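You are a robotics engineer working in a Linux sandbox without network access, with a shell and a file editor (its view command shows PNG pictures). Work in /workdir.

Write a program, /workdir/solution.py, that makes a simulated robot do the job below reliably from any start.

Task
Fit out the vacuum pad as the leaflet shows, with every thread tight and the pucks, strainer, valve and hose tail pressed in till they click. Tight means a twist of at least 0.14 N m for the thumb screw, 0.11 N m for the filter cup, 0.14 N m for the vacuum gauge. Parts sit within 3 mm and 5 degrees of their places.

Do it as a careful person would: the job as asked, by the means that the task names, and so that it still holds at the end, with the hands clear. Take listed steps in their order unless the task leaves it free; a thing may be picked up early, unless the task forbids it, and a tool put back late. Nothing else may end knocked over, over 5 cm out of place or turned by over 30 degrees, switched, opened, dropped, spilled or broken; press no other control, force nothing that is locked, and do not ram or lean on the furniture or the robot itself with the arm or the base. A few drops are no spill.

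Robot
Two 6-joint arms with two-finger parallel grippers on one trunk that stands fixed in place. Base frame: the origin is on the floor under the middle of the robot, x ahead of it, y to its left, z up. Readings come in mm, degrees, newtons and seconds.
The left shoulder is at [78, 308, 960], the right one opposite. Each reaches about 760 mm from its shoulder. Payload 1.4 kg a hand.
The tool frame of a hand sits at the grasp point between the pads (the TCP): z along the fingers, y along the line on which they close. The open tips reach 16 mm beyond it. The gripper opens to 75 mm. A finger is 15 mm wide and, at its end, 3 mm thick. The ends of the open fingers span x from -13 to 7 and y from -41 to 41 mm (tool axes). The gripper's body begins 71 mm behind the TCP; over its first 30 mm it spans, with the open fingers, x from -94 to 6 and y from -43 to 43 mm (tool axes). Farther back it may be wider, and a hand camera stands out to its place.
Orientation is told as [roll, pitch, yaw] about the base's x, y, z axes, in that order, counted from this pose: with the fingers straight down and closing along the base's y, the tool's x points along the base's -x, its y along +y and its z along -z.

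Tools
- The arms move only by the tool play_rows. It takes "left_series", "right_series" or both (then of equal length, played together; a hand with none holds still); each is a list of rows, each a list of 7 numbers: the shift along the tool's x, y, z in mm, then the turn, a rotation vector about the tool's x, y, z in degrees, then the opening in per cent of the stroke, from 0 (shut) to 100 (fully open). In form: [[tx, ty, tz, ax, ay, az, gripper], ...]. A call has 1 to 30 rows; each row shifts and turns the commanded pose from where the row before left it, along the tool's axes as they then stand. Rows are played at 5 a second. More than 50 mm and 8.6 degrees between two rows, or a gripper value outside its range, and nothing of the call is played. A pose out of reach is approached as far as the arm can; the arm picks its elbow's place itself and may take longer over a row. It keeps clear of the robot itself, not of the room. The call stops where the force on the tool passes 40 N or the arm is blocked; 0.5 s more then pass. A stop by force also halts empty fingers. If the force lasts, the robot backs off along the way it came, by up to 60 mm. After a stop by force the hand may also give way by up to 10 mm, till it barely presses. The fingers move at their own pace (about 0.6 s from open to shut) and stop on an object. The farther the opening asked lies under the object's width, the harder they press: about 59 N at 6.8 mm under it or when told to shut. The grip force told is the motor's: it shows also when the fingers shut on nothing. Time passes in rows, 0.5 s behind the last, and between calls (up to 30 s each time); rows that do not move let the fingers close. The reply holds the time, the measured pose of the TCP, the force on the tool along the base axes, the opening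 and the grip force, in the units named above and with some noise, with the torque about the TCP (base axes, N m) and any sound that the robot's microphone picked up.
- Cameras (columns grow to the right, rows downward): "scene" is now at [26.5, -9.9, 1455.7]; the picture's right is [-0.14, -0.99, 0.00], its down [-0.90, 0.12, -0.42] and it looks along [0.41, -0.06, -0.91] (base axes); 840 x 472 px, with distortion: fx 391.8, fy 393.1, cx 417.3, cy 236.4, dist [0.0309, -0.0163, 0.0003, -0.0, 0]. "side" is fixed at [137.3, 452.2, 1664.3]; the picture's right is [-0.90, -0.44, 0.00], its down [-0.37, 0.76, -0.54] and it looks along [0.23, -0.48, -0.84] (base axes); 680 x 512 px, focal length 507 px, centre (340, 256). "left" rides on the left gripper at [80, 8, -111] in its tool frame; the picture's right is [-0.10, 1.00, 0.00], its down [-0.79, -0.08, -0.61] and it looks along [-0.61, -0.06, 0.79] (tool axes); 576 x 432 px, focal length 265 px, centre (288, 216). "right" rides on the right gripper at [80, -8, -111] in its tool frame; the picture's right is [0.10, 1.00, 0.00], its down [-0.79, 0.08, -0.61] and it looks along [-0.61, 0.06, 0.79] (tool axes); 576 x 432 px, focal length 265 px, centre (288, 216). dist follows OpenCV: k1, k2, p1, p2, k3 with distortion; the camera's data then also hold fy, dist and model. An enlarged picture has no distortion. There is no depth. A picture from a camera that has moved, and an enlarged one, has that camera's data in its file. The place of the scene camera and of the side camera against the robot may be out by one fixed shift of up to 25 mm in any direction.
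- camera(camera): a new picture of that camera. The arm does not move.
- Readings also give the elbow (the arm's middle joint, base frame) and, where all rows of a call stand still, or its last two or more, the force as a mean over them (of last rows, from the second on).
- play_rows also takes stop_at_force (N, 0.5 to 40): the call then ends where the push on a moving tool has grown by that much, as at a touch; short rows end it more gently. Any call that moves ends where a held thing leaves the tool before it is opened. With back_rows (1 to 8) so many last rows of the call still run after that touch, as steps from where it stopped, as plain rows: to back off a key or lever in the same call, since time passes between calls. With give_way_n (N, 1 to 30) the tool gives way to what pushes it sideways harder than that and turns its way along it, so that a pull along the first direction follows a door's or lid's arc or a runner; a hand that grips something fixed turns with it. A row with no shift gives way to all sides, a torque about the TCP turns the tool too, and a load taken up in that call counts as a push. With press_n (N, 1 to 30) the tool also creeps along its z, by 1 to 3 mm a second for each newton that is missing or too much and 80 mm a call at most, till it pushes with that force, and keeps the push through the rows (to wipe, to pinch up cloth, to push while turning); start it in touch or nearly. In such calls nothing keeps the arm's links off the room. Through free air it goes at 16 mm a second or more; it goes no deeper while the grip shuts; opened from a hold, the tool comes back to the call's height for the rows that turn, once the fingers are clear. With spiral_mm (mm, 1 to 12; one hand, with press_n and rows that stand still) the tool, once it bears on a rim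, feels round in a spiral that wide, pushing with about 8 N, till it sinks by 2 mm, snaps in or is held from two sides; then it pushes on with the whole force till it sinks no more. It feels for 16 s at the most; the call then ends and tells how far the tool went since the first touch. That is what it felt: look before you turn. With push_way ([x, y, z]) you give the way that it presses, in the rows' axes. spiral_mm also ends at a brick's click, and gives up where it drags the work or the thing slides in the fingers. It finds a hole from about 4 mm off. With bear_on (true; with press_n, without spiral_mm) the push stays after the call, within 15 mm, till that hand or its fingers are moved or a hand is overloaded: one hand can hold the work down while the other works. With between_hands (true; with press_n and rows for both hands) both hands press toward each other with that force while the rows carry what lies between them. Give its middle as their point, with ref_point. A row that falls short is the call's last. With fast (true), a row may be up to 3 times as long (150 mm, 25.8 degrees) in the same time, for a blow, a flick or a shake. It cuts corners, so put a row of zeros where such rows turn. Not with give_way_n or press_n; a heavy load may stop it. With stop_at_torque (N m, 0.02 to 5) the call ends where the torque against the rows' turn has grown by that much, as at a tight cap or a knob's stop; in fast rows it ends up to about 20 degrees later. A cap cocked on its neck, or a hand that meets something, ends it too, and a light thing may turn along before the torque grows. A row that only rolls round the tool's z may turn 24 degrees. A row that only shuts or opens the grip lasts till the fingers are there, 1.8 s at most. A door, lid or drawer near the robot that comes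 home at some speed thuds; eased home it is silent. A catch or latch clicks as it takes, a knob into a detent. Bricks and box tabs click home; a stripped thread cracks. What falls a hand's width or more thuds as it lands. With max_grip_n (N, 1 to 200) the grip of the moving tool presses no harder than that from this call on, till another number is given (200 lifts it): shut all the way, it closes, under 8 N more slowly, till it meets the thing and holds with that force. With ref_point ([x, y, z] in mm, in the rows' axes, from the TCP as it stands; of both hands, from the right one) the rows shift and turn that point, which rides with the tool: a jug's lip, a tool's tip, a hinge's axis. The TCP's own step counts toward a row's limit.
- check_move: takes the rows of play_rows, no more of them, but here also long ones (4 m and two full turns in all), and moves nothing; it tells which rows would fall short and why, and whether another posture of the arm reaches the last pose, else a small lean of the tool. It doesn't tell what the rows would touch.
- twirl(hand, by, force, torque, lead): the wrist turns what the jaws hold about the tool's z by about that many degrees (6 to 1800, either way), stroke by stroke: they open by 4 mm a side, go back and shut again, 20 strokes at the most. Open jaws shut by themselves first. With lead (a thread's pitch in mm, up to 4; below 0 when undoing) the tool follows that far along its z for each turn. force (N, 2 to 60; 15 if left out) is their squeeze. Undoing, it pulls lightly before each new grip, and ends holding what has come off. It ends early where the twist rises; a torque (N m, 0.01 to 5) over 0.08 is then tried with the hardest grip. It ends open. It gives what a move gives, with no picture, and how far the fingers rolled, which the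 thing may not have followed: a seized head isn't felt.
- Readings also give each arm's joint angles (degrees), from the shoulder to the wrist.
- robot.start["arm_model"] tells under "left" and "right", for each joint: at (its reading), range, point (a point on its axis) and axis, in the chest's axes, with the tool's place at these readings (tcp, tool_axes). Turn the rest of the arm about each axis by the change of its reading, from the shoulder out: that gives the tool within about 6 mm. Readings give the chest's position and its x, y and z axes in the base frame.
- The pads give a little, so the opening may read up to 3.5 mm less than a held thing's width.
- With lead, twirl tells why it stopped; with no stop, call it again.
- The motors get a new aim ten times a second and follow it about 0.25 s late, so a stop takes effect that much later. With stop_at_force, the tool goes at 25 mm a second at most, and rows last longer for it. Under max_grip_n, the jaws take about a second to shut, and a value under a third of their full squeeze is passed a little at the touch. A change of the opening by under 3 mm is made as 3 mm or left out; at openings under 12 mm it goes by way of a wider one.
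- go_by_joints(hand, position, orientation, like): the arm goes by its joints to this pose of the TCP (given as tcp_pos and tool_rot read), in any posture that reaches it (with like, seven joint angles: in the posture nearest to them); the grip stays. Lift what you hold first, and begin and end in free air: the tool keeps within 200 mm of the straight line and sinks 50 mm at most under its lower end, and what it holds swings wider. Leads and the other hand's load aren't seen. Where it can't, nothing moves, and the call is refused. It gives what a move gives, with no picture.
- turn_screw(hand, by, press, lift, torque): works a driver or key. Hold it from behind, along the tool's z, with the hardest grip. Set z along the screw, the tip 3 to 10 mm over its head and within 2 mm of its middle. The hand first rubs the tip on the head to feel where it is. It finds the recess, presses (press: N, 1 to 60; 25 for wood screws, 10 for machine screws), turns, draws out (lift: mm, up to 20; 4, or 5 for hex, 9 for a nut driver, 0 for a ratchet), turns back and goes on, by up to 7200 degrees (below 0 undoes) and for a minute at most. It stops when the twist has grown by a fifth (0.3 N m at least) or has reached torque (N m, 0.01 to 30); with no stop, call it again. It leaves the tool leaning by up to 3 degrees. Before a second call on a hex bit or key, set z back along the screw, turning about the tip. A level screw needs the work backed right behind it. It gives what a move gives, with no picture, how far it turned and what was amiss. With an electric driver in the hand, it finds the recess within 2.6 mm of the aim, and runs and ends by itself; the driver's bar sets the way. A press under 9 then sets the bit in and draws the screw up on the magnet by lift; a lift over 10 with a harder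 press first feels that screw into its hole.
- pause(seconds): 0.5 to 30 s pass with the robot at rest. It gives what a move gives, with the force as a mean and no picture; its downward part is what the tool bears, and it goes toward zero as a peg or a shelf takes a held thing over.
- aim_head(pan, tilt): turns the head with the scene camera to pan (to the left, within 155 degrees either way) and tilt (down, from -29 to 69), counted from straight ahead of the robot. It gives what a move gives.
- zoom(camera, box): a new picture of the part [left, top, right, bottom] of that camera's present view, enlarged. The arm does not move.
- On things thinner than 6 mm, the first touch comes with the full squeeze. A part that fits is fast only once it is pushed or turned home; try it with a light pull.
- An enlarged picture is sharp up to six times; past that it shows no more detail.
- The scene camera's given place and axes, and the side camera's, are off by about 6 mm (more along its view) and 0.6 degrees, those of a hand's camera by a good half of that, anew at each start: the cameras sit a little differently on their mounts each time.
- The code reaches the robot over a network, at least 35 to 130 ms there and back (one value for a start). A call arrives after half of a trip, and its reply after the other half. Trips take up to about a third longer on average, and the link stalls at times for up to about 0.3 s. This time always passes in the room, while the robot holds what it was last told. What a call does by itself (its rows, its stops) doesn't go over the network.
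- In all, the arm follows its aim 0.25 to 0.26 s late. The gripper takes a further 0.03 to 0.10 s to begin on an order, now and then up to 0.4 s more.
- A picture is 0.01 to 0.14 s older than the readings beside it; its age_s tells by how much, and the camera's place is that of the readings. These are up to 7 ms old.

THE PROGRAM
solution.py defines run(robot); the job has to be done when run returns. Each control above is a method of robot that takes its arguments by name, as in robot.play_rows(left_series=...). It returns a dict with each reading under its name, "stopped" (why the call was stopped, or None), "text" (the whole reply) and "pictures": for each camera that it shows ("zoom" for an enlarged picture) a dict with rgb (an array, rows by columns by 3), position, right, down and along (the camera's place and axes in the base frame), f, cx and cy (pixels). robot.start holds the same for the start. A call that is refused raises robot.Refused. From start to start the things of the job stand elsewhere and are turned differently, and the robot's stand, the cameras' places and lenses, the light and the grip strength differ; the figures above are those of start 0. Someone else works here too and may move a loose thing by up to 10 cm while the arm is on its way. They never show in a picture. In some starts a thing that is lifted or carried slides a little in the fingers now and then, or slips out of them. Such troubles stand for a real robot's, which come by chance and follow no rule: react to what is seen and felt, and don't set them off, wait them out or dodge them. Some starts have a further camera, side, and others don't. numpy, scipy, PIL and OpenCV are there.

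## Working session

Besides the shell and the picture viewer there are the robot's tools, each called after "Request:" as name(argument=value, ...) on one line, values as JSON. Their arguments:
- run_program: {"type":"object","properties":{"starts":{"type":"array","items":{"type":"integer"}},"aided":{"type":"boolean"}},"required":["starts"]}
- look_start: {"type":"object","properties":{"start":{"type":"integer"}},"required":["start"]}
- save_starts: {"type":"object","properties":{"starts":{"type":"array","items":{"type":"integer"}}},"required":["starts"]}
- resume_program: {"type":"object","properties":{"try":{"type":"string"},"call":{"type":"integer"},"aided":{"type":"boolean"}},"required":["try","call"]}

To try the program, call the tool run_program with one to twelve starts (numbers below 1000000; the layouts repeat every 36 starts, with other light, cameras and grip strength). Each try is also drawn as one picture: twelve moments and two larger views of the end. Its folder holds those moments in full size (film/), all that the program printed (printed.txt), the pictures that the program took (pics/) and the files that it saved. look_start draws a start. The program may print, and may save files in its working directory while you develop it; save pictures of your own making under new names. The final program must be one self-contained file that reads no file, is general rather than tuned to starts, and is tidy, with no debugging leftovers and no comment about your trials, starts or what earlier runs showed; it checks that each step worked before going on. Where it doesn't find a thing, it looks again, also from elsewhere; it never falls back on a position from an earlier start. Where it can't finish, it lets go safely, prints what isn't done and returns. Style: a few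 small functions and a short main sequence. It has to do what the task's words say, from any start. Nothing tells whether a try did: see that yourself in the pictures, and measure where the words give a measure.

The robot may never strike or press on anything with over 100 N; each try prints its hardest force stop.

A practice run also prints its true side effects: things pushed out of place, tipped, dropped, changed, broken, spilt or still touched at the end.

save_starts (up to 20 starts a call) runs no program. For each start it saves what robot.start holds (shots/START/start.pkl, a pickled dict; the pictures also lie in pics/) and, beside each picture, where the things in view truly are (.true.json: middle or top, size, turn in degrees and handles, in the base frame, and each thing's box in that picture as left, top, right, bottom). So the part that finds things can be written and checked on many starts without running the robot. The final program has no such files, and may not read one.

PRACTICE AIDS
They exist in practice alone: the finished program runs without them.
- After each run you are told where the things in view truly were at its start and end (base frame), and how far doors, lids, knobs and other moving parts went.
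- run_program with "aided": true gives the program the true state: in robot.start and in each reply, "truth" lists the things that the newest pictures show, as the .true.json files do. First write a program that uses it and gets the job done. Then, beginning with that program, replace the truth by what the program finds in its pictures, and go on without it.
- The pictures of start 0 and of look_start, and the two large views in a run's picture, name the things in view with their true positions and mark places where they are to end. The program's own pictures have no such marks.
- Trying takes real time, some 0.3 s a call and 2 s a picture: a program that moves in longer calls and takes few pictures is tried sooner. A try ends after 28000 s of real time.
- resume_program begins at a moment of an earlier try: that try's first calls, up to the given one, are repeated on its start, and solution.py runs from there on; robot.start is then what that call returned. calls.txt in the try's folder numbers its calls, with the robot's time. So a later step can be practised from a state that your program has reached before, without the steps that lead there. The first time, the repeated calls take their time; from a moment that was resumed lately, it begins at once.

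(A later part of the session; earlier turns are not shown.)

```bash
cd /workdir; ls runs; cat runs/*_start8/printed.txt | grep -v '^right_\|^chest\|elbow'
```

```text
001_start0
003_start0
004_start8
/workdir/runs/004_start8 2 ['.link', 'solution.py', 'printed.txt', 'pics'] True ['Refused', 'start']
## go_by_joints 0.43 [] None 1.1 [397.3, 61.9, 882.6] [-0.1, 0.0, 0.0] [-3.5, 2.3, -0.3] [32.0, 42.7, 0.0, 68.2, 69.1, 89.9, 31.9]
time: 1.1
left_tcp_pos: [397.3, 61.9, 882.6]
left_tool_rot: [-0.1, 0.0, 0.0]
left_ft_force: [-3.5, 2.3, -0.3]
left_ft_torque: [-0.03, -0.01, 0.0]
left_grip_width: 75.0
left_grasp_force: 0.1
left_joint angles: [32.0, 42.7, 0.0, 68.2, 69.1, 89.9, 31.9]
head pan, tilt: [-4.6, 58.8]
## camera 0.36 ['left'] None None None None None None
taken
dict_keys(['stopped', 'text', 'taken', 'truth', 'pictures'])
## zoom 0.28 ['zoom'] None None None None None None
## play_rows 0.27 [] None 2.1 [399.0, 61.1, 883.7] [-0.4, -0.3, 0.0] [-1.4, 1.8, -0.8] [31.9, 42.7, 0.0, 67.8, 69.0, 89.9, 31.9]
time: 2.1
left_tcp_pos: [399.0, 61.1, 883.7]
left_tool_rot: [-0.4, -0.3, 0.0]
left_ft_force: [-1.4, 1.8, -0.8]
left_mean force: [-2.11, 1.36, -0.6]
left_ft_torque: [-0.01, 0.05, 0.0]
left_grip_width: 75.0
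left_grasp_force: 0.2
left_joint angles: [31.9, 42.7, 0.0, 67.8, 69.0, 89.9, 31.9]
left joints allow a turn about the tool's z of: [150.0, -80.0]
head pan, tilt: [-4.6, 58.8]
## play_rows 0.26 [] None 2.9 [399.1, 61.1, 883.7] [-0.4, -0.3, 0.0] [-0.9, 1.5, -0.2] [31.9, 42.7, 0.0, 67.8, 69.0, 89.9, 31.9]
## play_rows 0.26 [] None 3.6 [399.5, 61.5, 883.8] [-0.4, -0.4, 0.1] [-1.8, -0.3, 0.2] [31.8, 42.7, 0.0, 67.8, 69.0, 89.9, 31.9]
## play_rows 0.26 [] None 4.4 [400.0, 62.0, 883.8] [-0.4, -0.4, 0.1] [0.4, -0.5, 0.0] [31.7, 42.7, 0.0, 67.8, 68.9, 89.9, 31.9]
## play_rows 0.28 [] None 5.3 [400.2, 62.3, 883.6] [-0.4, -0.4, 0.2] [1.0, -0.4, 0.6] [31.7, 42.7, 0.0, 67.8, 69.0, 89.9, 31.8]
## play_rows 0.45 [] None 6.1 [399.9, 62.3, 883.3] [-0.4, -0.3, 0.2] [1.0, -0.2, 0.2] [31.7, 42.7, 0.0, 67.9, 69.0, 89.9, 31.9]
## play_rows 0.26 [] None 6.8 [399.2, 61.9, 883.3] [-0.3, -0.3, 0.1] [-1.7, 1.1, -0.3] [31.8, 42.7, 0.0, 67.9, 69.0, 89.9, 31.9]
## play_rows 0.26 [] None 7.6 [399.0, 61.5, 883.3] [-0.3, -0.3, 0.0] [0.0, 0.1, 0.6] [31.8, 42.7, 0.0, 67.9, 69.0, 89.9, 31.9]
## play_rows 0.26 [] None 8.4 [399.0, 61.2, 883.5] [-0.3, -0.3, 0.0] [-2.1, 0.8, -1.0] [31.9, 42.7, 0.0, 67.9, 69.0, 89.9, 31.9]
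## play_rows 0.25 [] None 9.2 [398.9, 60.7, 883.6] [-0.3, -0.3, 0.0] [-0.8, 1.7, 0.5] [32.0, 42.7, 0.0, 67.9, 69.0, 89.9, 31.9]
## play_rows 0.26 [] None 10.0 [399.1, 60.8, 883.6] [-0.4, -0.3, 0.0] [1.3, -0.4, 0.2] [32.0, 42.7, 0.0, 67.9, 68.9, 89.9, 31.9]
## play_rows 0.26 [] None 10.8 [399.0, 60.8, 883.5] [-0.3, -0.3, 0.0] [0.3, -0.2, 0.5] [32.0, 42.7, 0.0, 67.9, 69.0, 89.9, 31.9]
## play_rows 0.45 [] None 11.5 [397.8, 61.1, 882.7] [-0.2, -0.2, 0.0] [1.8, -1.9, 2.0] [32.0, 42.7, 0.0, 68.1, 68.9, 89.9, 32.0]
## play_rows 0.26 [] None 12.3 [397.4, 60.7, 882.8] [-0.2, -0.1, 0.0] [1.0, -0.3, 0.6] [32.1, 42.7, 0.0, 68.1, 69.0, 89.9, 32.1]
## play_rows 0.25 [] None 13.1 [397.4, 60.8, 882.7] [-0.2, -0.1, 0.0] [0.7, 0.5, -0.1] [32.0, 42.7, 0.0, 68.1, 69.0, 89.9, 32.1]
## play_rows 0.27 [] None 13.9 [397.3, 60.6, 882.7] [-0.2, -0.1, 0.0] [-0.9, -0.2, 0.5] [32.1, 42.7, 0.0, 68.1, 69.0, 89.9, 32.1]
## play_rows 0.26 [] None 14.6 [397.2, 60.4, 883.0] [-0.2, -0.1, 0.0] [-0.8, 0.0, 0.3] [32.1, 42.7, 0.0, 68.1, 69.0, 89.9, 32.1]
## pause 0.74 [] None 17.2 [397.1, 60.4, 882.9] [-0.2, -0.1, 0.0] [0.4, -0.5, 0.3] [32.1, 42.7, 0.0, 68.1, 69.0, 89.9, 32.1]
## play_rows 0.61 [] None 18.4 [394.2, 118.3, 879.5] [0.2, 0.6, 0.3] [2.2, -0.8, 0.2] [25.6, 36.1, 0.0, 80.0, 64.5, 89.9, 26.0]
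## pause 0.73 [] None 20.9 [394.1, 118.6, 879.6] [0.2, 0.6, 0.4] [2.0, -1.4, 0.2] [25.6, 36.1, 0.0, 80.0, 64.5, 89.9, 26.0]
## play_rows 0.43 [] None 22.2 [396.3, 61.8, 885.5] [-0.3, -0.2, -0.1] [1.0, 0.0, -0.1] [32.0, 42.0, 0.0, 68.6, 69.1, 89.8, 31.9]
## camera 0.57 ['left'] None None None None None None
## zoom 0.27 ['zoom'] None None None None None None
## check_move 0.09 [] None None None None None None
left hand would fall short: row 1 (row 1: joint 4 at its end (1 is at the shoulder); short by 232.0 mm and 0.0 degrees; no clear posture reaches the last pose from here)
## twirl 0.66 [] the jaws are shut, and hold nothing 24.5 [396.4, 61.8, 885.3] [-0.3, -0.2, -0.1] [-0.7, 0.3, 0.4] [32.0, 42.1, 0.0, 68.6, 69.0, 89.8, 31.9]
time: 24.5
left_tcp_pos: [396.4, 61.8, 885.3]
left_tool_rot: [-0.3, -0.2, -0.1]
left_ft_force: [-0.7, 0.3, 0.4]
left_mean force: [-0.48, 0.41, 0.15]
left_ft_torque: [-0.03, 0.03, 0.02]
left_grip_width: 0.0
left_grasp_force: 37.0
left_joint angles: [32.0, 42.1, 0.0, 68.6, 69.0, 89.8, 31.9]
head pan, tilt: [-4.6, 58.8]
fingers rolled: 0.0
strokes: 0
stopped: the jaws are shut, and hold nothing
0.05274661000000003
0.14501385999999994
```

```bash
cd /workdir; ls runs/004_start8/pics; cat > mont.py <<'E'
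import sys
from PIL import Image, ImageDraw
def mont(files,out,cols=3,w=None,label=True):
    ims=[Image.open(f).convert('RGB') for f in files]
    if w: ims=[i.resize((w,int(i.height*w/i.width)),Image.LANCZOS) for i in ims]
    W=max(i.width for i in ims);H=max(i.height for i in ims)
    rows=(len(ims)+cols-1)//cols
    m=Image.new('RGB',(W*min(cols,len(ims)),H*rows))
    for k,i in enumerate(ims):
        if label: ImageDraw.Draw(i).text((3,3),files[k].split('/')[-1],fill=(255,0,255))
        m.paste(i,(W*(k%cols),H*(k//cols)))
    m.save(out)
if __name__=='__main__':
    mont(sys.argv[3:],'/workdir/pics/m.png',int(sys.argv[1]),int(sys.argv[2]) or None)
E
d=runs/004_start8/pics; python3 mont.py 2 0 $d/002_left.png $d/003_zoom.png $d/025_left.png $d/026_zoom.png; cat $d/003_zoom.json $d/002_left.json
```

```text
000_left.json
000_left.png
000_right.json
000_right.png
000_scene.json
000_scene.png
000_side.json
000_side.png
002_left.json
002_left.png
003_zoom.json
003_zoom.png
029_left.json
029_left.png
030_zoom.json
030_zoom.png
{"position": [316.0, 70.2, 993.8], "right": [0.0991, 0.9951, -0.0075], "down": [0.7841, -0.0735, 0.6163], "along": [0.6126, -0.067, -0.7875], "f": 794.6, "cx": 288.0, "cy": 216.0, "age_s": 0.126}{"position": [315.9, 70.2, 993.8], "right": [0.0993, 0.9951, -0.007], "down": [0.7846, -0.0739, 0.6156], "along": [0.6119, -0.0667, -0.7881], "f": 264.9, "cx": 288.0, "cy": 216.0, "age_s": 0.113}Traceback (most recent call last):
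  File "/workdir/mont.py", line 14, in <module>
    mont(sys.argv[3:],'/workdir/pics/m.png',int(sys.argv[1]),int(sys.argv[2]) or None)
    ~~~~^^^^^^^^^^^^^^^^^^^^^^^^^^^^^^^^^^^^^^^^^^^^^^^^^^^^^^^^^^^^^^^^^^^^^^^^^^^^^^
  File "/workdir/mont.py", line 4, in mont
    ims=[Image.open(f).convert('RGB') for f in files]
         ~~~~~~~~~~^^^
    fp = builtins.open(filename, "rb")
FileNotFoundError: [Errno 2] No such file or directory: 'runs/004_start8/pics/025_left.png'
```

View /workdir/pics/m.png

```text
The path /workdir/pics/m.png does not exist. Please provide a valid path.
```

```bash
cd /workdir; d=runs/004_start8/pics; python3 mont.py 2 0 $d/002_left.png $d/003_zoom.png $d/029_left.png $d/030_zoom.png
```

```text
(no output)
```

View /workdir/pics/m.png

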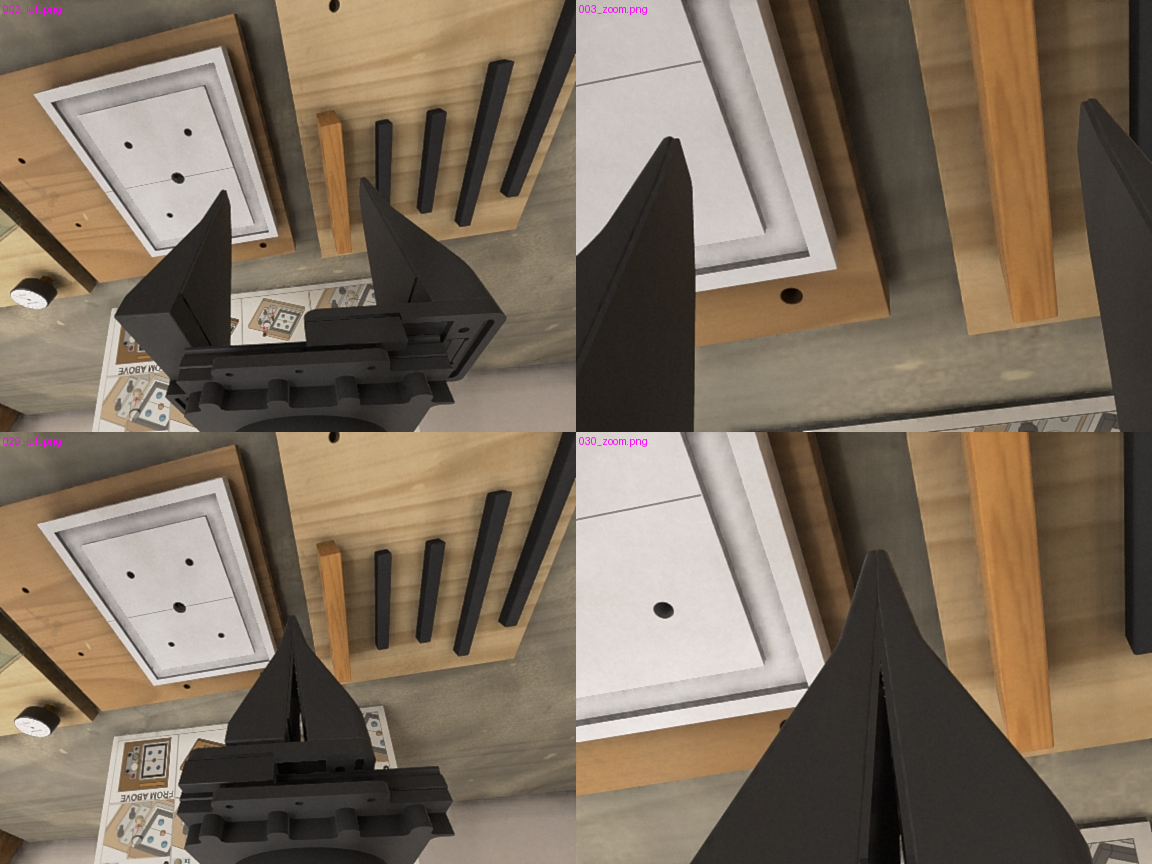

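```bash
mkdir -p /workdir/dev && cd /workdir && cat > dev/kin.py <<'E'
import numpy as np
from scipy.spatial.transform import Rotation as Rot
DOWN=np.diag([-1.,1,-1])
SIGN={'left':-1,'right':1}
def rot(v): return Rot.from_rotvec(np.asarray(v,float),degrees=True).as_matrix()
def pose(R=None,p=(0,0,0)):
    T=np.eye(4); T[:3,3]=p
    if R is not None: T[:3,:3]=R
    return T
def rpy(o): return Rot.from_euler('xyz',o,degrees=True).as_matrix()@DOWN
def to_rpy(R): return Rot.from_matrix(R@DOWN).as_euler('xyz',degrees=True)
def read_pose(r,h): return pose(rpy(r[h+'_tool_rot']),r[h+'_tcp_pos'])
G=dict(sh=20,up=264,fa=245,fo=60,w=74.1,tx=44.5,tz=166)
def fk(h,q,G=G):
    s=SIGN[h]
    T=pose(rot([0,0,s*q[0]]),(60,-300*s,960))@pose(rot([0,q[1],0]),(G['sh'],0,0))@pose(rot([0,q[3],0]),(0,0,G['up']))@pose(rot([0,q[4],0]),(-G['fo'],0,G['fa']))
    return T@pose(rot([s*(q[5]-90),0,0]),(0,0,G['w']))@pose(rot([0,0,s*q[6]]))@pose(None,(G['tx'],0,G['tz']))
def ik(h,T):
    s=SIGN[h];R=T[:3,:3]
    W=T[:3,3]-R@[G['tx'],0,G['tz']]-[60,-300*s,960]
    phi=np.arctan2(W[1],W[0]); M=rot([0,0,-np.degrees(phi)])@R
    b=-np.arcsin(M[1,2]); p=np.arctan2(M[0,2],M[2,2])%(2*np.pi); c=np.arctan2(M[1,0],M[1,1])
    x=np.hypot(W[0],W[1])-G['sh']-G['w']*np.sin(p); z=W[2]-G['w']*np.cos(p)
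    f=np.hypot(G['fa'],G['fo']); cs=(x*x+z*z-G['up']**2-f*f)/(2*G['up']*f)
    if abs(cs)>1: return None
    e=np.arccos(cs); a=np.arctan2(x,z)-np.arctan2(f*np.sin(e),G['up']+f*np.cos(e)); e+=np.arctan2(G['fo'],G['fa'])
    q=np.degrees([s*phi,a,0,e,p-a-e,np.pi/2+s*b,s*c])
    lo=np.array([-148,-88,-1,2,-88,2,-118]);hi=np.array([173,118,1,175,88,178,118])
    return q,min((q-lo)[[0,1,3,4,5,6]].min(),(hi-q)[[0,1,3,4,5,6]].min(),q[3]-13.8-10)
class Log:
    def __init__(s,robot): s.r=robot;s.log=[];s.start=robot.start;s.Refused=robot.Refused;s.last=robot.start
    def __getattr__(s,n):
        def f(**k):
            try: r=getattr(s.r,n)(**k)
            except s.r.Refused as e:
                print('refused',n,e); raise
            s.log.append((n,k,r))
            if 'left_tcp_pos' in r: s.last=r
            return r
        return f
    def save(s):
        import pickle; pickle.dump((s.start,s.log),open('log.pkl','wb'))
E
cat > solution.py <<'E'
import sys; sys.path.insert(0,'/workdir/dev')
from kin import *
def run(robot):
    R=Log(robot); rng=np.random.default_rng(1)
    pad=np.array([t['centre'] for t in robot.start['truth'] if t['name']=='vacuum pad'][0])
    def park(h): R.go_by_joints(hand=h,position=[200,-470*SIGN[h],1000],orientation=[0,0,0])
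    for h in SIGN: park(h)
    for h in SIGN:
        n=0
        while n<45:
            yaw=rng.uniform(-170,170); M=rot([0,0,yaw])@rot([rng.uniform(-25,25),rng.uniform(-20,40),0])@DOWN
            d=rng.uniform(170,300)
            view=M@rot([0,rng.uniform(8,22),0])@rot([rng.uniform(-12,12),0,0])@[-.61,0,.79]
            cam=pad+[0,45,19]-d*view
            T=pose(M,cam-M@[80,0,-111])
            k=ik(h,T)
            if k is None or k[1]<5 or T[2,3]<850 or (T@[-94,0,-71,1])[2]<860 or (T@[-94,0,-71,1])[0]>pad[0]+130 or T[0,3]>pad[0]+110: continue
            try:
                R.go_by_joints(hand=h,position=T[:3,3].tolist(),orientation=to_rpy(M).tolist(),like=k[0].tolist())
            except robot.Refused: continue
            R.pause(seconds=0.5); R.camera(camera=h); n+=1
            if n%9==0:
                for d in ([0,8,0,0,0,0],[0,-16,0,0,0,0],[0,8,0,0,0,0],[0,0,0,0,0,4],[0,0,0,0,0,-4]):
                    R.play_rows(**{h+'_series':[d+[100]]}); R.pause(seconds=0.5); R.camera(camera=h)
        park(h)
    R.save()
E
```

```text
(no output)
```

Request:
run_program(starts=[8,4,5], aided=true)

```text
start 8: the program ran to its end; ended at 334 s after 424 calls; force stops 0; side effects: none; picture: runs/005_start8/film.png
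truly, at the start (base frame, mm): vacuum pad middle [430.0, -90.0, 758.0], turned -90.0 degrees; long seal strip middle [429.0, 278.0, 764.0], turned -91.0 degrees; long seal strip middle [460.0, 236.0, 764.0], turned -90.0 degrees; short seal strip middle [460.0, 192.0, 764.0], turned -90.0 degrees; short seal strip middle [460.0, 148.0, 764.0], turned -90.0 degrees; wooden fence middle [460.0, 100.0, 770.0], turned 0.0 degrees; manifold block middle [509.0, -434.0, 778.0], turned -122.0 degrees; filter cartridge middle [382.0, -326.0, 770.0], turned -160.0 degrees; thumb screw middle [320.0, -400.0, 767.0], turned -90.0 degrees; thumb screw middle [320.0, -455.0, 767.0], turned -90.0 degrees; bronze strainer middle [320.0, -345.0, 758.0], turned -90.0 degrees; support puck middle [351.0, 319.0, 748.0], turned -167.0 degrees; support puck middle [398.0, 368.0, 748.0], turned -178.0 degrees; support puck middle [276.0, 77.0, 750.0], turned 90.0 degrees; support puck middle [253.0, 189.0, 748.0], turned 16.0 degrees; filter cup middle [428.0, -261.0, 778.0], turned 77.0 degrees
truly, at the end (base frame, mm): vacuum pad middle [430.0, -90.0, 758.0], turned -90.0 degrees; long seal strip middle [429.0, 278.0, 764.0], turned -91.0 degrees; long seal strip middle [460.0, 236.0, 764.0], turned -90.0 degrees; short seal strip middle [460.0, 192.0, 764.0], turned -90.0 degrees; short seal strip middle [460.0, 148.0, 764.0], turned -90.0 degrees; wooden fence middle [460.0, 100.0, 770.0], turned 0.0 degrees; manifold block middle [509.0, -434.0, 778.0], turned -122.0 degrees; filter cartridge middle [382.0, -326.0, 770.0], turned -160.0 degrees; thumb screw middle [320.0, -400.0, 767.0], turned -90.0 degrees; thumb screw middle [320.0, -455.0, 767.0], turned -90.0 degrees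; bronze strainer middle [320.0, -345.0, 758.0], turned -90.0 degrees; support puck middle [351.0, 319.0, 748.0], turned -167.0 degrees; support puck middle [398.0, 368.0, 748.0], turned -178.0 degrees; support puck middle [276.0, 77.0, 750.0], turned 90.0 degrees; support puck middle [253.0, 189.0, 748.0], turned 16.0 degrees; filter cup middle [428.0, -261.0, 778.0], turned 77.0 degrees

start 4: the program ran to its end; ended at 355 s after 424 calls; force stops 0; side effects: none; picture: runs/005_start4/film.png
truly, at the start (base frame, mm): vacuum pad middle [430.0, -90.0, 758.0], turned -90.0 degrees; long seal strip middle [460.0, 280.0, 764.0], turned -90.0 degrees; long seal strip middle [430.0, 240.0, 764.0], turned 93.0 degrees; short seal strip middle [276.0, 302.0, 760.0], turned -130.0 degrees; short seal strip middle [473.0, 169.0, 764.0], turned 59.0 degrees; wooden fence middle [460.0, 100.0, 770.0], turned 0.0 degrees; manifold block middle [481.0, -510.0, 774.0], turned 3.0 degrees; filter cartridge middle [356.0, -343.0, 770.0], turned -14.0 degrees; thumb screw middle [320.0, -400.0, 767.0], turned -90.0 degrees; thumb screw middle [371.0, -507.0, 748.0], turned -179.0 degrees; bronze strainer middle [320.0, -345.0, 758.0], turned -90.0 degrees; support puck middle [392.0, 320.0, 747.0], turned 7.0 degrees; support puck middle [351.0, 365.0, 748.0], turned 92.0 degrees; support puck middle [279.0, 82.0, 748.0], turned -51.0 degrees; support puck middle [320.0, 115.0, 757.0], turned -90.0 degrees; filter cup middle [448.0, -327.0, 778.0], turned 145.0 degrees
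truly, at the end (base frame, mm): vacuum pad middle [430.0, -90.0, 758.0], turned -90.0 degrees; long seal strip middle [460.0, 280.0, 764.0], turned -90.0 degrees; long seal strip middle [430.0, 240.0, 764.0], turned 93.0 degrees; short seal strip middle [276.0, 302.0, 760.0], turned -130.0 degrees; short seal strip middle [473.0, 169.0, 764.0], turned 59.0 degrees; wooden fence middle [460.0, 100.0, 770.0], turned 0.0 degrees; manifold block middle [481.0, -510.0, 774.0], turned 3.0 degrees; filter cartridge middle [356.0, -343.0, 770.0], turned -14.0 degrees; thumb screw middle [320.0, -400.0, 767.0], turned -90.0 degrees; thumb screw middle [371.0, -507.0, 748.0], turned -179.0 degrees; bronze strainer middle [320.0, -345.0, 758.0], turned -90.0 degrees; support puck middle [392.0, 320.0, 747.0], turned 7.0 degrees; support puck middle [351.0, 365.0, 748.0], turned 92.0 degrees; support puck middle [279.0, 82.0, 748.0], turned -51.0 degrees; support puck middle [320.0, 115.0, 757.0], turned -90.0 degrees; filter cup middle [448.0, -327.0, 778.0], turned 145.0 degrees

start 5: the program ran to its end; ended at 322 s after 424 calls; force stops 0; side effects: none; picture: runs/005_start5/film.png
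truly, at the start (base frame, mm): vacuum pad middle [430.0, 10.0, 758.0], turned -90.0 degrees; long seal strip middle [460.0, 380.0, 764.0], turned -90.0 degrees; long seal strip middle [460.0, 336.0, 764.0], turned -90.0 degrees; short seal strip middle [460.0, 292.0, 764.0], turned -90.0 degrees; short seal strip middle [460.0, 248.0, 764.0], turned -90.0 degrees; wooden fence middle [460.0, 200.0, 770.0], turned 0.0 degrees; manifold block middle [532.0, -321.0, 778.0], turned -169.0 degrees; filter cartridge middle [447.0, -249.0, 770.0], turned 173.0 degrees; thumb screw middle [320.0, -300.0, 767.0], turned -90.0 degrees; thumb screw middle [294.0, -446.0, 748.0], turned -73.0 degrees; bronze strainer middle [320.0, -245.0, 758.0], turned -90.0 degrees; support puck middle [300.0, 462.0, 748.0], turned -35.0 degrees; support puck middle [366.0, 456.0, 748.0], turned -148.0 degrees; support puck middle [270.0, 206.0, 748.0], turned 148.0 degrees; support puck middle [320.0, 215.0, 757.0], turned -90.0 degrees; filter cup middle [466.0, -163.0, 778.0], turned -81.0 degrees
truly, at the end (base frame, mm): vacuum pad middle [430.0, 10.0, 758.0], turned -90.0 degrees; long seal strip middle [460.0, 380.0, 764.0], turned -90.0 degrees; long seal strip middle [460.0, 336.0, 764.0], turned -90.0 degrees; short seal strip middle [460.0, 292.0, 764.0], turned -90.0 degrees; short seal strip middle [460.0, 248.0, 764.0], turned -90.0 degrees; wooden fence middle [460.0, 200.0, 770.0], turned 0.0 degrees; manifold block middle [532.0, -321.0, 778.0], turned -169.0 degrees; filter cartridge middle [447.0, -249.0, 770.0], turned 173.0 degrees; thumb screw middle [320.0, -300.0, 767.0], turned -90.0 degrees; thumb screw middle [294.0, -446.0, 748.0], turned -73.0 degrees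; bronze strainer middle [320.0, -245.0, 758.0], turned -90.0 degrees; support puck middle [300.0, 462.0, 748.0], turned -35.0 degrees; support puck middle [366.0, 456.0, 748.0], turned -148.0 degrees; support puck middle [270.0, 206.0, 748.0], turned 148.0 degrees; support puck middle [320.0, 215.0, 757.0], turned -90.0 degrees; filter cup middle [466.0, -163.0, 778.0], turned -81.0 degrees
```

```bash
cd /workdir; ls runs; du -sh runs; df -h /workdir
```

```text
001_start0
003_start0
004_start8
005_start4
005_start5
005_start8
504M	runs
Filesystem      Size  Used Avail Use% Mounted on
/dev/vda        252G  1.9G   80G   3% /
```

```bash
cd /workdir; cat > dev/t1.py <<'E'
import json,numpy as np,pickle,sys
sys.path.insert(0,'/workdir/dev')
from kin import *
def bp(n,uv,z):
    c=json.load(open(f'runs/003_start0/pics/{n:03d}_zoom.json'))
    d=np.array(c['along'])+np.array(c['right'])*(uv[0]-c['cx'])/c['f']+np.array(c['down'])*(uv[1]-c['cy'])/c['f']
    p=np.array(c['position']); return (p+d*(z-p[2])/d[2])[:2]
pts={'plate FL':(10,(168,612-475),777),'plate FR':(10,(583,606-475),777),'gro FL':(10,(191,630-475),777),'gro FR':(10,(564,624-475),777),'in FL':(10,(229,660-475),777),'in FR':(10,(531,656-475),777),
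'h1':(10,(307,733-475),777),'h2':(10,(464,731-475),777),'c':(10,(393,831-475),777),'h3':(10,(317,938-475),777),'h4':(10,(485,935-475),777),'f1':(10,(235,583-475),758),'f2':(10,(503,579-475),758),'s1':(10,(796,747-475),758),'bFL':(10,(136,542-475),758),
'plate NL':(11,(1010-840,799-475),777),'plate NR':(11,(1497-840,789-475),777),'gNL':(11,(1037-840,774-475),777),'gNR':(11,(1468-840,766-475),777),'inNL':(11,(1078-840,732-475),777),'inNR':(11,(1419-840,727-475),777),'bNL':(11,(971-840,877-475),758),'s2':(12,(424,367),758),'bNR':(14,(115,833-475),758),
'Lh1':(9,(1037-840,241),758),'Lh3':(9,(1364-840,243),758),'LNL':(9,(880-840,340),758),'LNR':(9,(1654-840,345),758),'LFR':(10,(78,516-475),758),
'RFL':(13,(888-840,134),758),'RFR':(13,(1493-840,137),758),'RNR':(15,(1390-840,834-475),758),'RNL':(14,(248,946-475),758),'Rstr':(15,(881-840,732-475),758),'Rscr2':(15,(1244-840,734-475),758),'peg':(14,(250,555-475),758),'hose':(14,(340,846-475),758),'valve':(14,(291,692-475),758),
'm1':(13,(1394-840,79),790),'m2':(13,(1387-840,167),790),'m4':(13,(1372-840,362),790),'mf1':(13,(1476-840,191),764),'mf2':(13,(1468-840,364),764)}
c=bp(*pts['c']); a=np.radians(-1); M=np.array([[np.cos(a),-np.sin(a)],[np.sin(a),np.cos(a)]])
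for k,v in pts.items(): p=bp(*v); print(k,p.round(1),(M@(p-c)).round(1))
st,log=pickle.load(open('runs/005_start8/log.pkl','rb'))
from scipy.optimize import least_squares
D=[(h,r[h+'_joint angles'],read_pose(r,h)) for n,k,r in log if n=='pause' for h in SIGN][::2]+[(h,r[h+'_joint angles'],read_pose(r,h)) for n,k,r in log if n=='pause' for h in SIGN][1::2]
def res(x): return np.concatenate([fk(h,q,dict(zip(G,x)))[:3,3]-T[:3,3] for h,q,T in D])
s=least_squares(res,list(G.values())); print(s.x,np.std(s.fun),np.std(res(list(G.values()))))
print(max(np.abs(ik(h,T)[0]-q).max() for h,q,T in D))
for h in SIGN:
  X=[]
  for (n,k,r),(n2,k2,r2) in zip(log,log[1:]):
    if n2=='camera' and k2['camera']==h:
        p=r2['pictures'][h]; C=pose(np.c_[p['right'],p['down'],p['along']],p['position']); X.append(np.linalg.inv(read_pose(r,h))@C)
  print(np.mean(X,0).round(4),np.std(X,0).round(3)[:3,3])
E
python3 dev/t1.py
```

```text
plate FL [561.7  19.6] [90.9 75.8]
plate FR [ 564.2 -132. ] [ 90.7 -75.8]
gro FL [553.8  11.1] [82.9 67.5]
gro FR [ 556.3 -124.3] [ 83.  -67.9]
in FL [540.9  -2.6] [69.7 54. ]
in FR [ 542.4 -111. ] [ 69.4 -54.4]
h1 [510.5 -29.8] [38.9 27.4]
h2 [511.3 -84.7] [ 38.7 -27.5]
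c [472.1 -57.8] [0. 0.]
h3 [433.1 -31. ] [-38.6  27.5]
h4 [434.  -85.8] [-38.6 -27.4]
f1 [588.5  -5.1] [117.2  50.7]
f2 [ 590.2 -106.6] [117.2 -50.8]
s1 [ 516.6 -204.9] [  41.9 -147.9]
bFL [607.8  32.9] [137.2  88.3]
plate NL [380.   16.2] [-90.8  75.6]
plate NR [ 383.  -135.2] [-90.4 -75.8]
gNL [388.1   7.9] [-82.9  67.1]
gNR [ 390.5 -127.1] [-82.9 -67.8]
inNL [401.8  -5. ] [-69.4  54. ]
inNR [ 403.3 -113.1] [-69.7 -54.1]
bNL [363.7  28.4] [-106.9   88. ]
s2 [ 435.  -206.2] [ -39.7 -147.7]
bNR [ 369.1 -245.8] [-106.3 -186.2]
Lh1 [368.4 250.1] [-98.3 309.7]
Lh3 [367.7 148.4] [-100.8  208. ]
LNL [338.4 290.2] [-127.7  350.3]
LNR [336.6  56.7] [-133.5  116.8]
LFR [620.3  55.7] [150.2 110.9]
RFL [ 618.6 -279.6] [ 142.6 -224.4]
RFR [ 616.8 -512.5] [ 136.7 -457.2]
RNR [ 333.3 -510.4] [-146.7 -450.1]
RNL [ 334.7 -277.7] [-141.2 -217.5]
Rstr [ 364.2 -369. ] [-113.3 -309.3]
Rscr2 [ 363.5 -480.7] [-116.  -420.9]
peg [ 464.4 -314.2] [ -12.2 -256.3]
hose [ 364.9 -314.6] [-111.7 -254.9]
valve [ 415.3 -314. ] [ -61.3 -255.1]
m1 [ 619.6 -463.6] [ 140.4 -408.3]
m2 [ 578.6 -446. ] [  99.7 -390. ]
m4 [ 496.7 -410.9] [  18.4 -353.4]
mf1 [ 586.9 -491.9] [ 107.2 -436. ]
mf2 [ 512.2 -459.7] [  33.1 -402.6]
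[ 19.98021595 264.08164011 244.93545562  60.00609652  74.03458018
  43.98743167 166.38474134] 0.2192972660484333 0.37063686188576633
0.4912652926985075
[[-9.81000e-02 -7.87300e-01 -6.08700e-01  8.08169e+01]
 [ 9.95200e-01 -7.74000e-02 -6.02000e-02  8.18490e+00]
 [ 3.00000e-04 -6.11700e-01  7.91100e-01 -1.11083e+02]
 [ 0.00000e+00  0.00000e+00  0.00000e+00  1.00000e+00]] [0.967 1.517 0.286]
[[ 9.650000e-02 -7.876000e-01 -6.086000e-01  8.052270e+01]
 [ 9.953000e-01  7.610000e-02  5.920000e-02 -8.033900e+00]
 [-3.000000e-04 -6.115000e-01  7.913000e-01 -1.108761e+02]
 [ 0.000000e+00  0.000000e+00  0.000000e+00  1.000000e+00]] [0.378 0.301 0.184]
```

```bash
cd /workdir; cat > dev/vis.py <<'E'
import numpy as np, cv2
from kin import *
def move(T,P): return P@T[:3,:3].T+T[:3,3]
def unit(v): return v/np.maximum(np.linalg.norm(v,axis=-1,keepdims=True),1e-9)
class View:
    def __init__(s,p,C=None):
        s.rgb=cv2.GaussianBlur(p['rgb'].astype(np.float32),(0,0),0.7)
        s.C=pose(Rot.from_matrix(np.c_[p['right'],p['down'],p['along']]).as_matrix(),p['position']) if C is None else C
        s.f=p['f']; s.c=np.array([p['cx'],p['cy']])-0.5
    def project(s,P):
        Q=(P-s.C[:3,3])@s.C[:3,:3]
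        return Q[...,:2]/np.maximum(Q[...,2:],1)*s.f+s.c
    def at(s,uv,img=None):
        img=s.rgb if img is None else img
        m=uv.reshape(len(uv),-1,2).astype(np.float32)
        return cv2.remap(img,m,None,cv2.INTER_LINEAR,borderMode=cv2.BORDER_REPLICATE).reshape(uv.shape[:-1]+img.shape[2:])
    def inside(s,uv,m=3): return ((uv>m)&(uv<np.array(s.rgb.shape[1::-1])-1-m)).all(-1)
def rect(x0,x1,y0,y1,z,step=4,out=1):
    c=np.array([[x0,y0,z],[x1,y0,z],[x1,y1,z],[x0,y1,z],[x0,y0,z]],float); P=[];N=[]
    for a,b in zip(c,c[1:]):
        n=int(np.linalg.norm(b-a)/step); P.append(a+(b-a)*((np.arange(n)+.5)/n)[:,None]); N.append(np.tile(np.cross(unit(b-a),[0,0,out]),(n,1)))
    return np.vstack(P),np.vstack(N)
def ring(x,y,z,r,n=16,out=-1):
    a=np.arange(n)*2*np.pi/n; d=np.c_[np.cos(a),np.sin(a),0*a]
    return [x,y,z]+r*d,out*d
def normals(v,P,N):
    t=np.cross(N,[0,0,1.]); uv=v.project(P); d=unit(v.project(P+.1*t)-uv); n=np.c_[d[:,1],-d[:,0]]
    return uv,n*np.sign(((v.project(P+.1*N)-uv)*n).sum(1))[:,None]
def search(v,img,uv,n,reach):
    k=np.arange(-reach-1,reach+1.01,.5); t=np.c_[n[:,1],-n[:,0]]
    prof=sum(v.at(uv[:,None]+n[:,None]*k[:,None]+t[:,None]*j,img) for j in (-1,0,1))/3
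    g=(prof[:,:-2]-prof[:,2:]); k=k[1:-1]
    sc=g*np.exp(-.5*(k/reach)**2); sc[:,[0,-1]]=-1e9
    sc[:,1:-1][(g[:,1:-1]<g[:,2:])|(g[:,1:-1]<g[:,:-2])]=-1e9
    i=np.clip(sc.argmax(1),1,len(k)-2); r=np.arange(len(i)); a,b,c=g[r,i-1],g[r,i],g[r,i+1]
    return k[i]+.5*np.clip(.5*(a-c)/np.minimum(a-2*b+c,-1e-6),-1,1),np.where(sc[r,i]>0,b,0)
E
cat > dev/t2.py <<'E'
import sys,pickle; sys.path.insert(0,'/workdir/dev')
from vis import *
from scipy.optimize import least_squares
g0=dict(px=89,py=74.5,ox=81.5,oy=66.5,ix=68.5,iy=53.5,hx=38,hy=27,hr=3.6,cr=6.3,fx=115,fy=50,fr=4.3,sx=40,sy=-145,sr=3.2,bz=-19,b0=-105,b1=135,b2=-183,b3=87)
def model(g):
    L=[rect(-g['px'],g['px'],-g['py'],g['py'],0,4.1),rect(-g['ox'],g['ox'],-g['oy'],g['oy'],0,4.2,-1),rect(-g['ix'],g['ix'],-g['iy'],g['iy'],0,4.2),ring(0,0,0,g['cr'])]
    L+=[ring(a*g['hx'],b*g['hy'],0,g['hr']) for a in (1,-1) for b in (1,-1)]
    L+=[ring(g['fx'],b*g['fy'],g['bz'],g['fr']) for b in (1,-1)]+[ring(b*g['sx'],g['sy'],g['bz'],g['sr']) for b in (1,-1)]
    L+=[rect(g['b0'],g['b1'],g['b2'],g['b3'],g['bz'],9.3)]
    return np.vstack([l[0] for l in L]),np.vstack([l[1] for l in L])
def pert(T,x): return pose(rot(x[3:])@T[:3,:3],T[:3,3]+x[:3])
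def fitpad(v,T,g):
    P,N=model(g); img=np.log(v.rgb.mean(2)+20); grey=v.rgb.mean(2)
    b=cv2.GaussianBlur(np.maximum(img,np.log(90)),(0,0),2); gx=cv2.Sobel(b,5,1,0);gy=cv2.Sobel(b,5,0,1)
    best=(-1e9,)
    S=np.mgrid[-48:49:2,-48:49:2].reshape(2,-1).T
    for roll in (-6,-4,-2,0,2,4,6):
        T1=v.C@pose(rot([0,0,roll]))@np.linalg.inv(v.C)@T
        uv,n=normals(v,move(T1,P),N@T1[:3,:3].T); U=uv[:,None]+S
        sc=(np.clip(-(v.at(U,gx)*n[:,:1]+v.at(U,gy)*n[:,1:]),-.15,.15)*v.inside(U)).sum(0)
        if sc.max()>best[0]: s=S[sc.argmax()]; best=(sc.max(),v.C@pose(rot(np.degrees([-s[1]/v.f,s[0]/v.f,0]))@rot([0,0,roll]))@np.linalg.inv(v.C)@T)
    T=best[1]
    for reach in (8,6,4,3,2,2):
        W=move(T,P); uv,n=normals(v,W,N@T[:3,:3].T); d,st=search(v,img,uv,n,reach)
        ok=v.inside(uv)&(st>.015)&(v.at(uv+n*d[:,None]-2*n,grey)>70)
        tgt=uv+n*d[:,None]
        s=least_squares(lambda x:((v.project(move(pert(T,x),P[ok]))-tgt[ok])*n[ok]).sum(1),np.zeros(6),loss='cauchy',f_scale=reach/6,max_nfev=6)
        T=pert(T,s.x)
    return T,ok,tgt,n,np.median(np.abs(s.fun)),(np.abs(s.fun)<.5).sum()
if __name__=='__main__':
  out=[]
  for s0,py in ((8,-90),(4,-90),(5,10)):
    st,log=pickle.load(open(f'runs/005_start{s0}/log.pkl','rb'))
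    Tp=pose(None,(415,py+48,777))
    for (n0,k,r),(n2,k2,r2) in zip(log,log[1:]):
        if n2!='camera': continue
        h=k2['camera']; v=View(r2['pictures'][h]); T,ok,tgt,n,med,cnt=fitpad(v,Tp,g0)
        p=dict(r2['pictures'][h]);p.pop('rgb')
        out.append(dict(s=s0,h=h,r={k:x for k,x in r.items() if k.startswith(h)},C=v.C,f=v.f,c=v.c,T=T,Tp=Tp,ok=ok,tgt=tgt,n=n,med=med,cnt=cnt))
    print(s0,[(o['cnt'].item(),round(o['med'].item(),2)) for o in out if o['s']==s0][::6])
  pickle.dump(out,open('dev/cal.pkl','wb'))
E
time python3 dev/t2.py
```

```text
Traceback (most recent call last):
  File "/workdir/dev/t2.py", line 37, in <module>
    h=k2['camera']; v=View(r2['pictures'][h]); T,ok,tgt,n,med,cnt=fitpad(v,Tp,g0)
                                                                  ~~~~~~^^^^^^^^^
  File "/workdir/dev/t2.py", line 14, in fitpad
    b=cv2.GaussianBlur(np.maximum(img,np.log(90)),(0,0),2); gx=cv2.Sobel(b,5,1,0);gy=cv2.Sobel(b,5,0,1)
                                                               ~~~~~~~~~^^^^^^^^^
cv2.error: OpenCV(4.12.0) /io/opencv/modules/imgproc/src/filter.simd.hpp:3096: error: (-213:The function/feature is not implemented) Unsupported combination of buffer format (=6), and destination format (=5) in function 'getLinearColumnFilter'


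real	0m0.835s
user	0m0.660s
sys	0m0.195s
```

```bash
cd /workdir; sed -i 's/np.maximum(img,np.log(90))/np.maximum(img,4.5)/' dev/t2.py; time python3 dev/t2.py
```

```text
8 [(324, 0.44), (371, 0.36), (411, 0.34), (363, 0.32), (350, 0.4), (276, 0.42), (390, 0.3), (355, 0.39), (347, 0.39), (299, 0.4), (421, 0.33), (285, 0.41), (360, 0.38), (407, 0.29), (405, 0.22), (344, 0.36), (451, 0.33), (387, 0.31), (418, 0.28), (326, 0.31), (400, 0.3), (357, 0.3), (355, 0.38), (364, 0.33)]
4 [(290, 0.49), (372, 0.36), (380, 0.33), (351, 0.34), (153, 0.54), (248, 0.47), (376, 0.34), (319, 0.45), (320, 0.44), (272, 0.41), (359, 0.42), (246, 0.48), (371, 0.36), (429, 0.3), (451, 0.21), (363, 0.33), (439, 0.31), (417, 0.29), (419, 0.25), (130, 0.69), (416, 0.29), (379, 0.3), (398, 0.32), (398, 0.31)]
5 [(294, 0.48), (301, 0.47), (360, 0.37), (380, 0.39), (283, 0.45), (308, 0.39), (317, 0.45), (339, 0.38), (323, 0.43), (295, 0.46), (119, 0.33), (346, 0.44), (295, 0.45), (268, 0.43), (363, 0.37), (278, 0.47), (251, 0.5), (283, 0.48), (271, 0.45), (317, 0.37), (341, 0.39), (285, 0.48), (252, 0.58), (266, 0.5)]
real	2m28.538s
user	2m47.907s
sys	0m6.953s
```

```bash
cd /workdir; export OMP_NUM_THREADS=1; cat > dev/t3.py <<'E'
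import sys,pickle; sys.path.insert(0,'/workdir/dev')
from t2 import *
out=pickle.load(open('dev/cal.pkl','rb'))
def proj(o,P):
    Q=(P-o['C'][:3,3])@o['C'][:3,:3]; return Q[:,:2]/Q[:,2:]*o['f']+o['c']
keys=[k for k in g0 if k not in('b1','b3')]
def G_(x):
    g=dict(zip(keys,x)); g['b1']=g['b0']+240; g['b3']=g['b2']+270; return g
x=np.array([g0[k] for k in keys],float)
good=[o for o in out if o['cnt']>230]
import t2,vis
n0=None
def model2(g):
    P0,N0=model(g0)
    return P0+J@(np.array([g[k]-g0[k] for k in g0]))
P0=model(g0)[0]; J=np.stack([(model({**g0,k:g0[k]+1e-6})[0]-P0)/1e-6 for k in g0],-1)
for it in range(8):
    H=np.zeros((len(x),)*2);b=np.zeros(len(x));st=[]
    P=model2(G_(x)); dP=[model2(G_(x+e*1e-3)) for e in np.eye(len(x))]; al=[]
    for o in good:
        ok=o['ok']; f=lambda P,T:((proj(o,move(T,P[ok]))-o['tgt'][ok])*o['n'][ok]).sum(1)
        r=f(P,o['T']); w=1/(1+(r/.3)**2); al.append(np.abs(r))
        A=np.stack([(f(p,o['T'])-r)/1e-3 for p in dP],1); B=np.stack([(f(P,pert(o['T'],e*1e-3))-r)/1e-3 for e in np.eye(6)],1)
        Bi=np.linalg.inv(B.T@(B*w[:,None])); AB=A.T@(B*w[:,None])
        H+=A.T@(A*w[:,None])-AB@Bi@AB.T; b+=A.T@(w*r)-AB@Bi@(B.T@(w*r)); st.append((Bi,AB,B.T@(w*r)))
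    dx=-np.linalg.solve(H,b); x+=dx
    for o,(Bi,AB,c) in zip(good,st): o['T']=pert(o['T'],-Bi@(c+AB.T@dx))
    print(np.median(np.concatenate(al)))
print({k:round(float(v),2) for k,v in G_(x).items()})
pickle.dump(good,open('dev/cal2.pkl','wb'))
E
time python3 dev/t3.py
```

```text
0.363140574799631
0.1629878822781352
0.1485716203132534
0.14525494885331686
0.14424089145811764
0.14371574258623826
0.14360314011840108
0.1434731626871209
{'px': 89.65, 'py': 75.06, 'ox': 81.58, 'oy': 66.54, 'ix': 68.42, 'iy': 53.45, 'hx': 38.02, 'hy': 27.01, 'hr': 2.52, 'cr': 5.3, 'fx': 114.14, 'fy': 50.01, 'fr': 3.67, 'sx': 40.04, 'sy': -145.2, 'sr': 2.27, 'bz': -17.35, 'b0': -105.9, 'b2': -183.16, 'b1': 134.1, 'b3': 86.84}
real	0m6.670s
user	0m6.528s
sys	0m0.087s
```

```bash
cd /workdir; export OMP_NUM_THREADS=1; cat > dev/t4.py <<'E'
import sys,pickle; sys.path.insert(0,'/workdir/dev')
from t2 import *
np.set_printoptions(precision=2,suppress=True,linewidth=200)
G.update(tx=44,tz=166.4,w=74)
good=pickle.load(open('dev/cal2.pkl','rb'))
inv=np.linalg.inv
def mount(h):
    s=SIGN[h]; return pose(Rot.from_matrix([[.0973*s,-.7875,-.6086],[.9952,.0768*s,.0597*s],[0,-.6116,.7912]]).as_matrix(),(80.5,-8*s,-111))
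def diff(A,B):
    D=inv(A)@B; return np.r_[D[:3,3],Rot.from_matrix(D[:3,:3]).as_rotvec(degrees=True)]
def torques(h,q):
    a=np.radians([q[1],q[1]+q[3]-13.76,q[1]+q[3]+q[4]]); T=fk(h,q); s=SIGN[h]
    ph=np.radians(s*q[0]); r=np.array([np.cos(ph),np.sin(ph),0]); t=np.array([-r[1],r[0],0])
    up=np.array([0,0,1.]); d=np.sin(a[2])*r+np.cos(a[2])*up; ax6=np.cross(t,d); z=T[:3,2]; x=T[:3,0]
    g=lambda ax,l: np.cross(l,-up)@ax
    return np.array([np.sin(a[0]),np.sin(a[1]),np.sin(a[2]),g(t,z),g(t,x),g(ax6,z),g(ax6,x),g(z,x)])
def data(s0,h):
    D=[o for o in good if o['s']==s0 and o['h']==h]
    for o in D:
        Tp=o['Tp'].copy(); Tp[2,3]=776
        o['Ct']=Tp@inv(o['T'])@o['C']; o['q']=ik(h,o['C']@inv(mount(h)))[0]; o['tq']=torques(h,o['q'])
    return D
if __name__=='__main__':
 for s0 in (8,4,5):
  for h in SIGN:
    D=data(s0,h)
    print(s0,h,len(D),'raw rms',np.sqrt(np.mean([diff(o['C']@inv(mount(h)),o['Ct']@inv(mount(h)))**2 for o in D],0)))
    def pred(x,o,lev):
        q=o['q'].copy(); q[[0,1,3,4,5,6]]+=x[:6]; t=o['tq']
        if lev: q[1]+=x[12]*t[0]+x[13]*t[1]+x[14]*t[3]; q[3]+=x[15]*t[1]+x[16]*t[3]; q[4]+=x[17]*t[3]+x[18]*t[4]; q[5]+=x[19]*t[5]+x[20]*t[6]; q[6]+=x[21]*t[7]
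        return fk(h,q)@pose(rot(x[9:12]),x[6:9])
    for lev in (0,1):
        W=np.array([1,1,1,4,4,4.])
        f=lambda x:np.r_[np.concatenate([diff(pred(x,o,lev),o['Ct']@inv(mount(h)))*W for o in D]),x*.05]
        s=least_squares(f,np.zeros(22),loss='soft_l1'); r=s.fun[:-22].reshape(-1,6)/W
        print('  ',lev,'med',np.median(np.abs(r),0)*1.48,'off',s.x[:6],'mount',s.x[6:12],s.x[12:] if lev else '')
E
time python3 dev/t4.py
```

```text
8 left 70 raw rms [2.44 2.71 2.69 1.38 0.74 6.09]
   0 med [1.3  1.87 1.2  0.16 0.13 0.17] off [-0.16  1.75 -2.52  2.17  0.41 -3.03] mount [ 2.94 -0.23 -0.66 -0.22 -0.31  3.22] 
   1 med [1.07 0.83 0.83 0.13 0.11 0.17] off [-0.16 -2.39  1.14  3.83  0.42 -2.92] mount [ 2.84 -0.5   3.6  -0.17 -0.06  3.32] [-0.69  5.5  -4.55 -6.15  7.34 -3.08  0.23 -0.49 -0.18 -0.18]
8 right 67 raw rms [4.94 3.6  3.96 2.32 2.4  2.38]
   0 med [1.22 1.05 0.54 0.19 0.14 0.14] off [ 1.88 -0.27  0.83 -1.58  3.34 -0.79] mount [-0.57 -1.27 -2.68  0.21  0.04  0.18] 
   1 med [1.23 0.74 0.36 0.19 0.1  0.12] off [ 1.86  1.3  -1.42 -1.95  3.29 -0.81] mount [-1.15 -1.29 -2.96  0.25 -0.1   0.18] [ 0.17 -1.94  0.93  2.82 -1.68  1.39 -0.12  0.27 -0.2  -0.03]
4 left 66 raw rms [4.38 4.75 5.14 0.98 1.07 3.  ]
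   0 med [1.01 0.88 0.94 0.11 0.09 0.15] off [-0.94  0.23  0.52  0.12 -1.44 -2.09] mount [-1.75  0.32  0.61  0.27 -0.24  1.83] 
   1 med [0.88 0.67 1.14 0.1  0.11 0.17] off [-0.94 -0.99  0.42  0.28 -1.43 -2.07] mount [-1.79  0.29  1.98  0.29 -0.19  1.84] [ 0.12  1.16 -0.49 -0.16  0.6   0.55  0.08 -0.23 -0.01 -0.19]
4 right 65 raw rms [10.18  3.87  3.41  1.52  1.17  1.29]
   0 med [1.6  0.82 1.21 0.16 0.09 0.12] off [-0.3   1.07 -0.84  1.52  0.47 -0.98] mount [ 7.72 -0.62  0.1  -0.28  0.04 -0.52] 
   1 med [1.05 0.74 0.91 0.11 0.1  0.16] off [-0.29 -2.17  2.74  1.97  0.45 -0.99] mount [ 8.69 -0.69  1.58 -0.22  0.36 -0.47] [-0.46  3.6  -0.55 -4.26  1.01 -0.01  0.29  0.17  0.31 -0.21]
5 left 64 raw rms [3.46 6.46 3.86 2.36 2.61 5.36]
   0 med [2.26 2.94 2.48 0.29 0.21 0.18] off [ 0.16  2.5  -3.47  3.75  1.9  -3.72] mount [-1.55  3.06  1.32 -0.12  0.27  1.35] 
   1 med [1.32 1.42 0.76 0.21 0.14 0.2 ] off [ 0.14 -2.38  1.31  5.69  1.89 -3.42] mount [-0.72  2.27  7.55 -0.24  0.64  1.65] [-1.18  6.12 -4.35 -7.19  7.81 -3.89  0.4  -0.59 -0.37  0.36]
5 right 67 raw rms [6.59 7.12 5.01 2.62 1.92 3.25]
   0 med [1.79 1.29 0.96 0.15 0.13 0.2 ] off [-0.51  1.93 -2.32  3.4   0.67 -2.42] mount [ 1.11 -1.56 -0.   -0.12  0.35 -1.21] 
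   1 med [1.35 0.82 0.64 0.16 0.11 0.21] off [-0.51 -2.56  1.29  4.57  0.67 -2.32] mount [ 1.22 -1.27  3.63 -0.13  0.48 -1.32] [-0.63  5.62 -2.55 -5.58  4.19 -1.34  0.13  0.07  0.16 -0.07]
real	0m43.956s
user	0m43.699s
sys	0m0.084s
```

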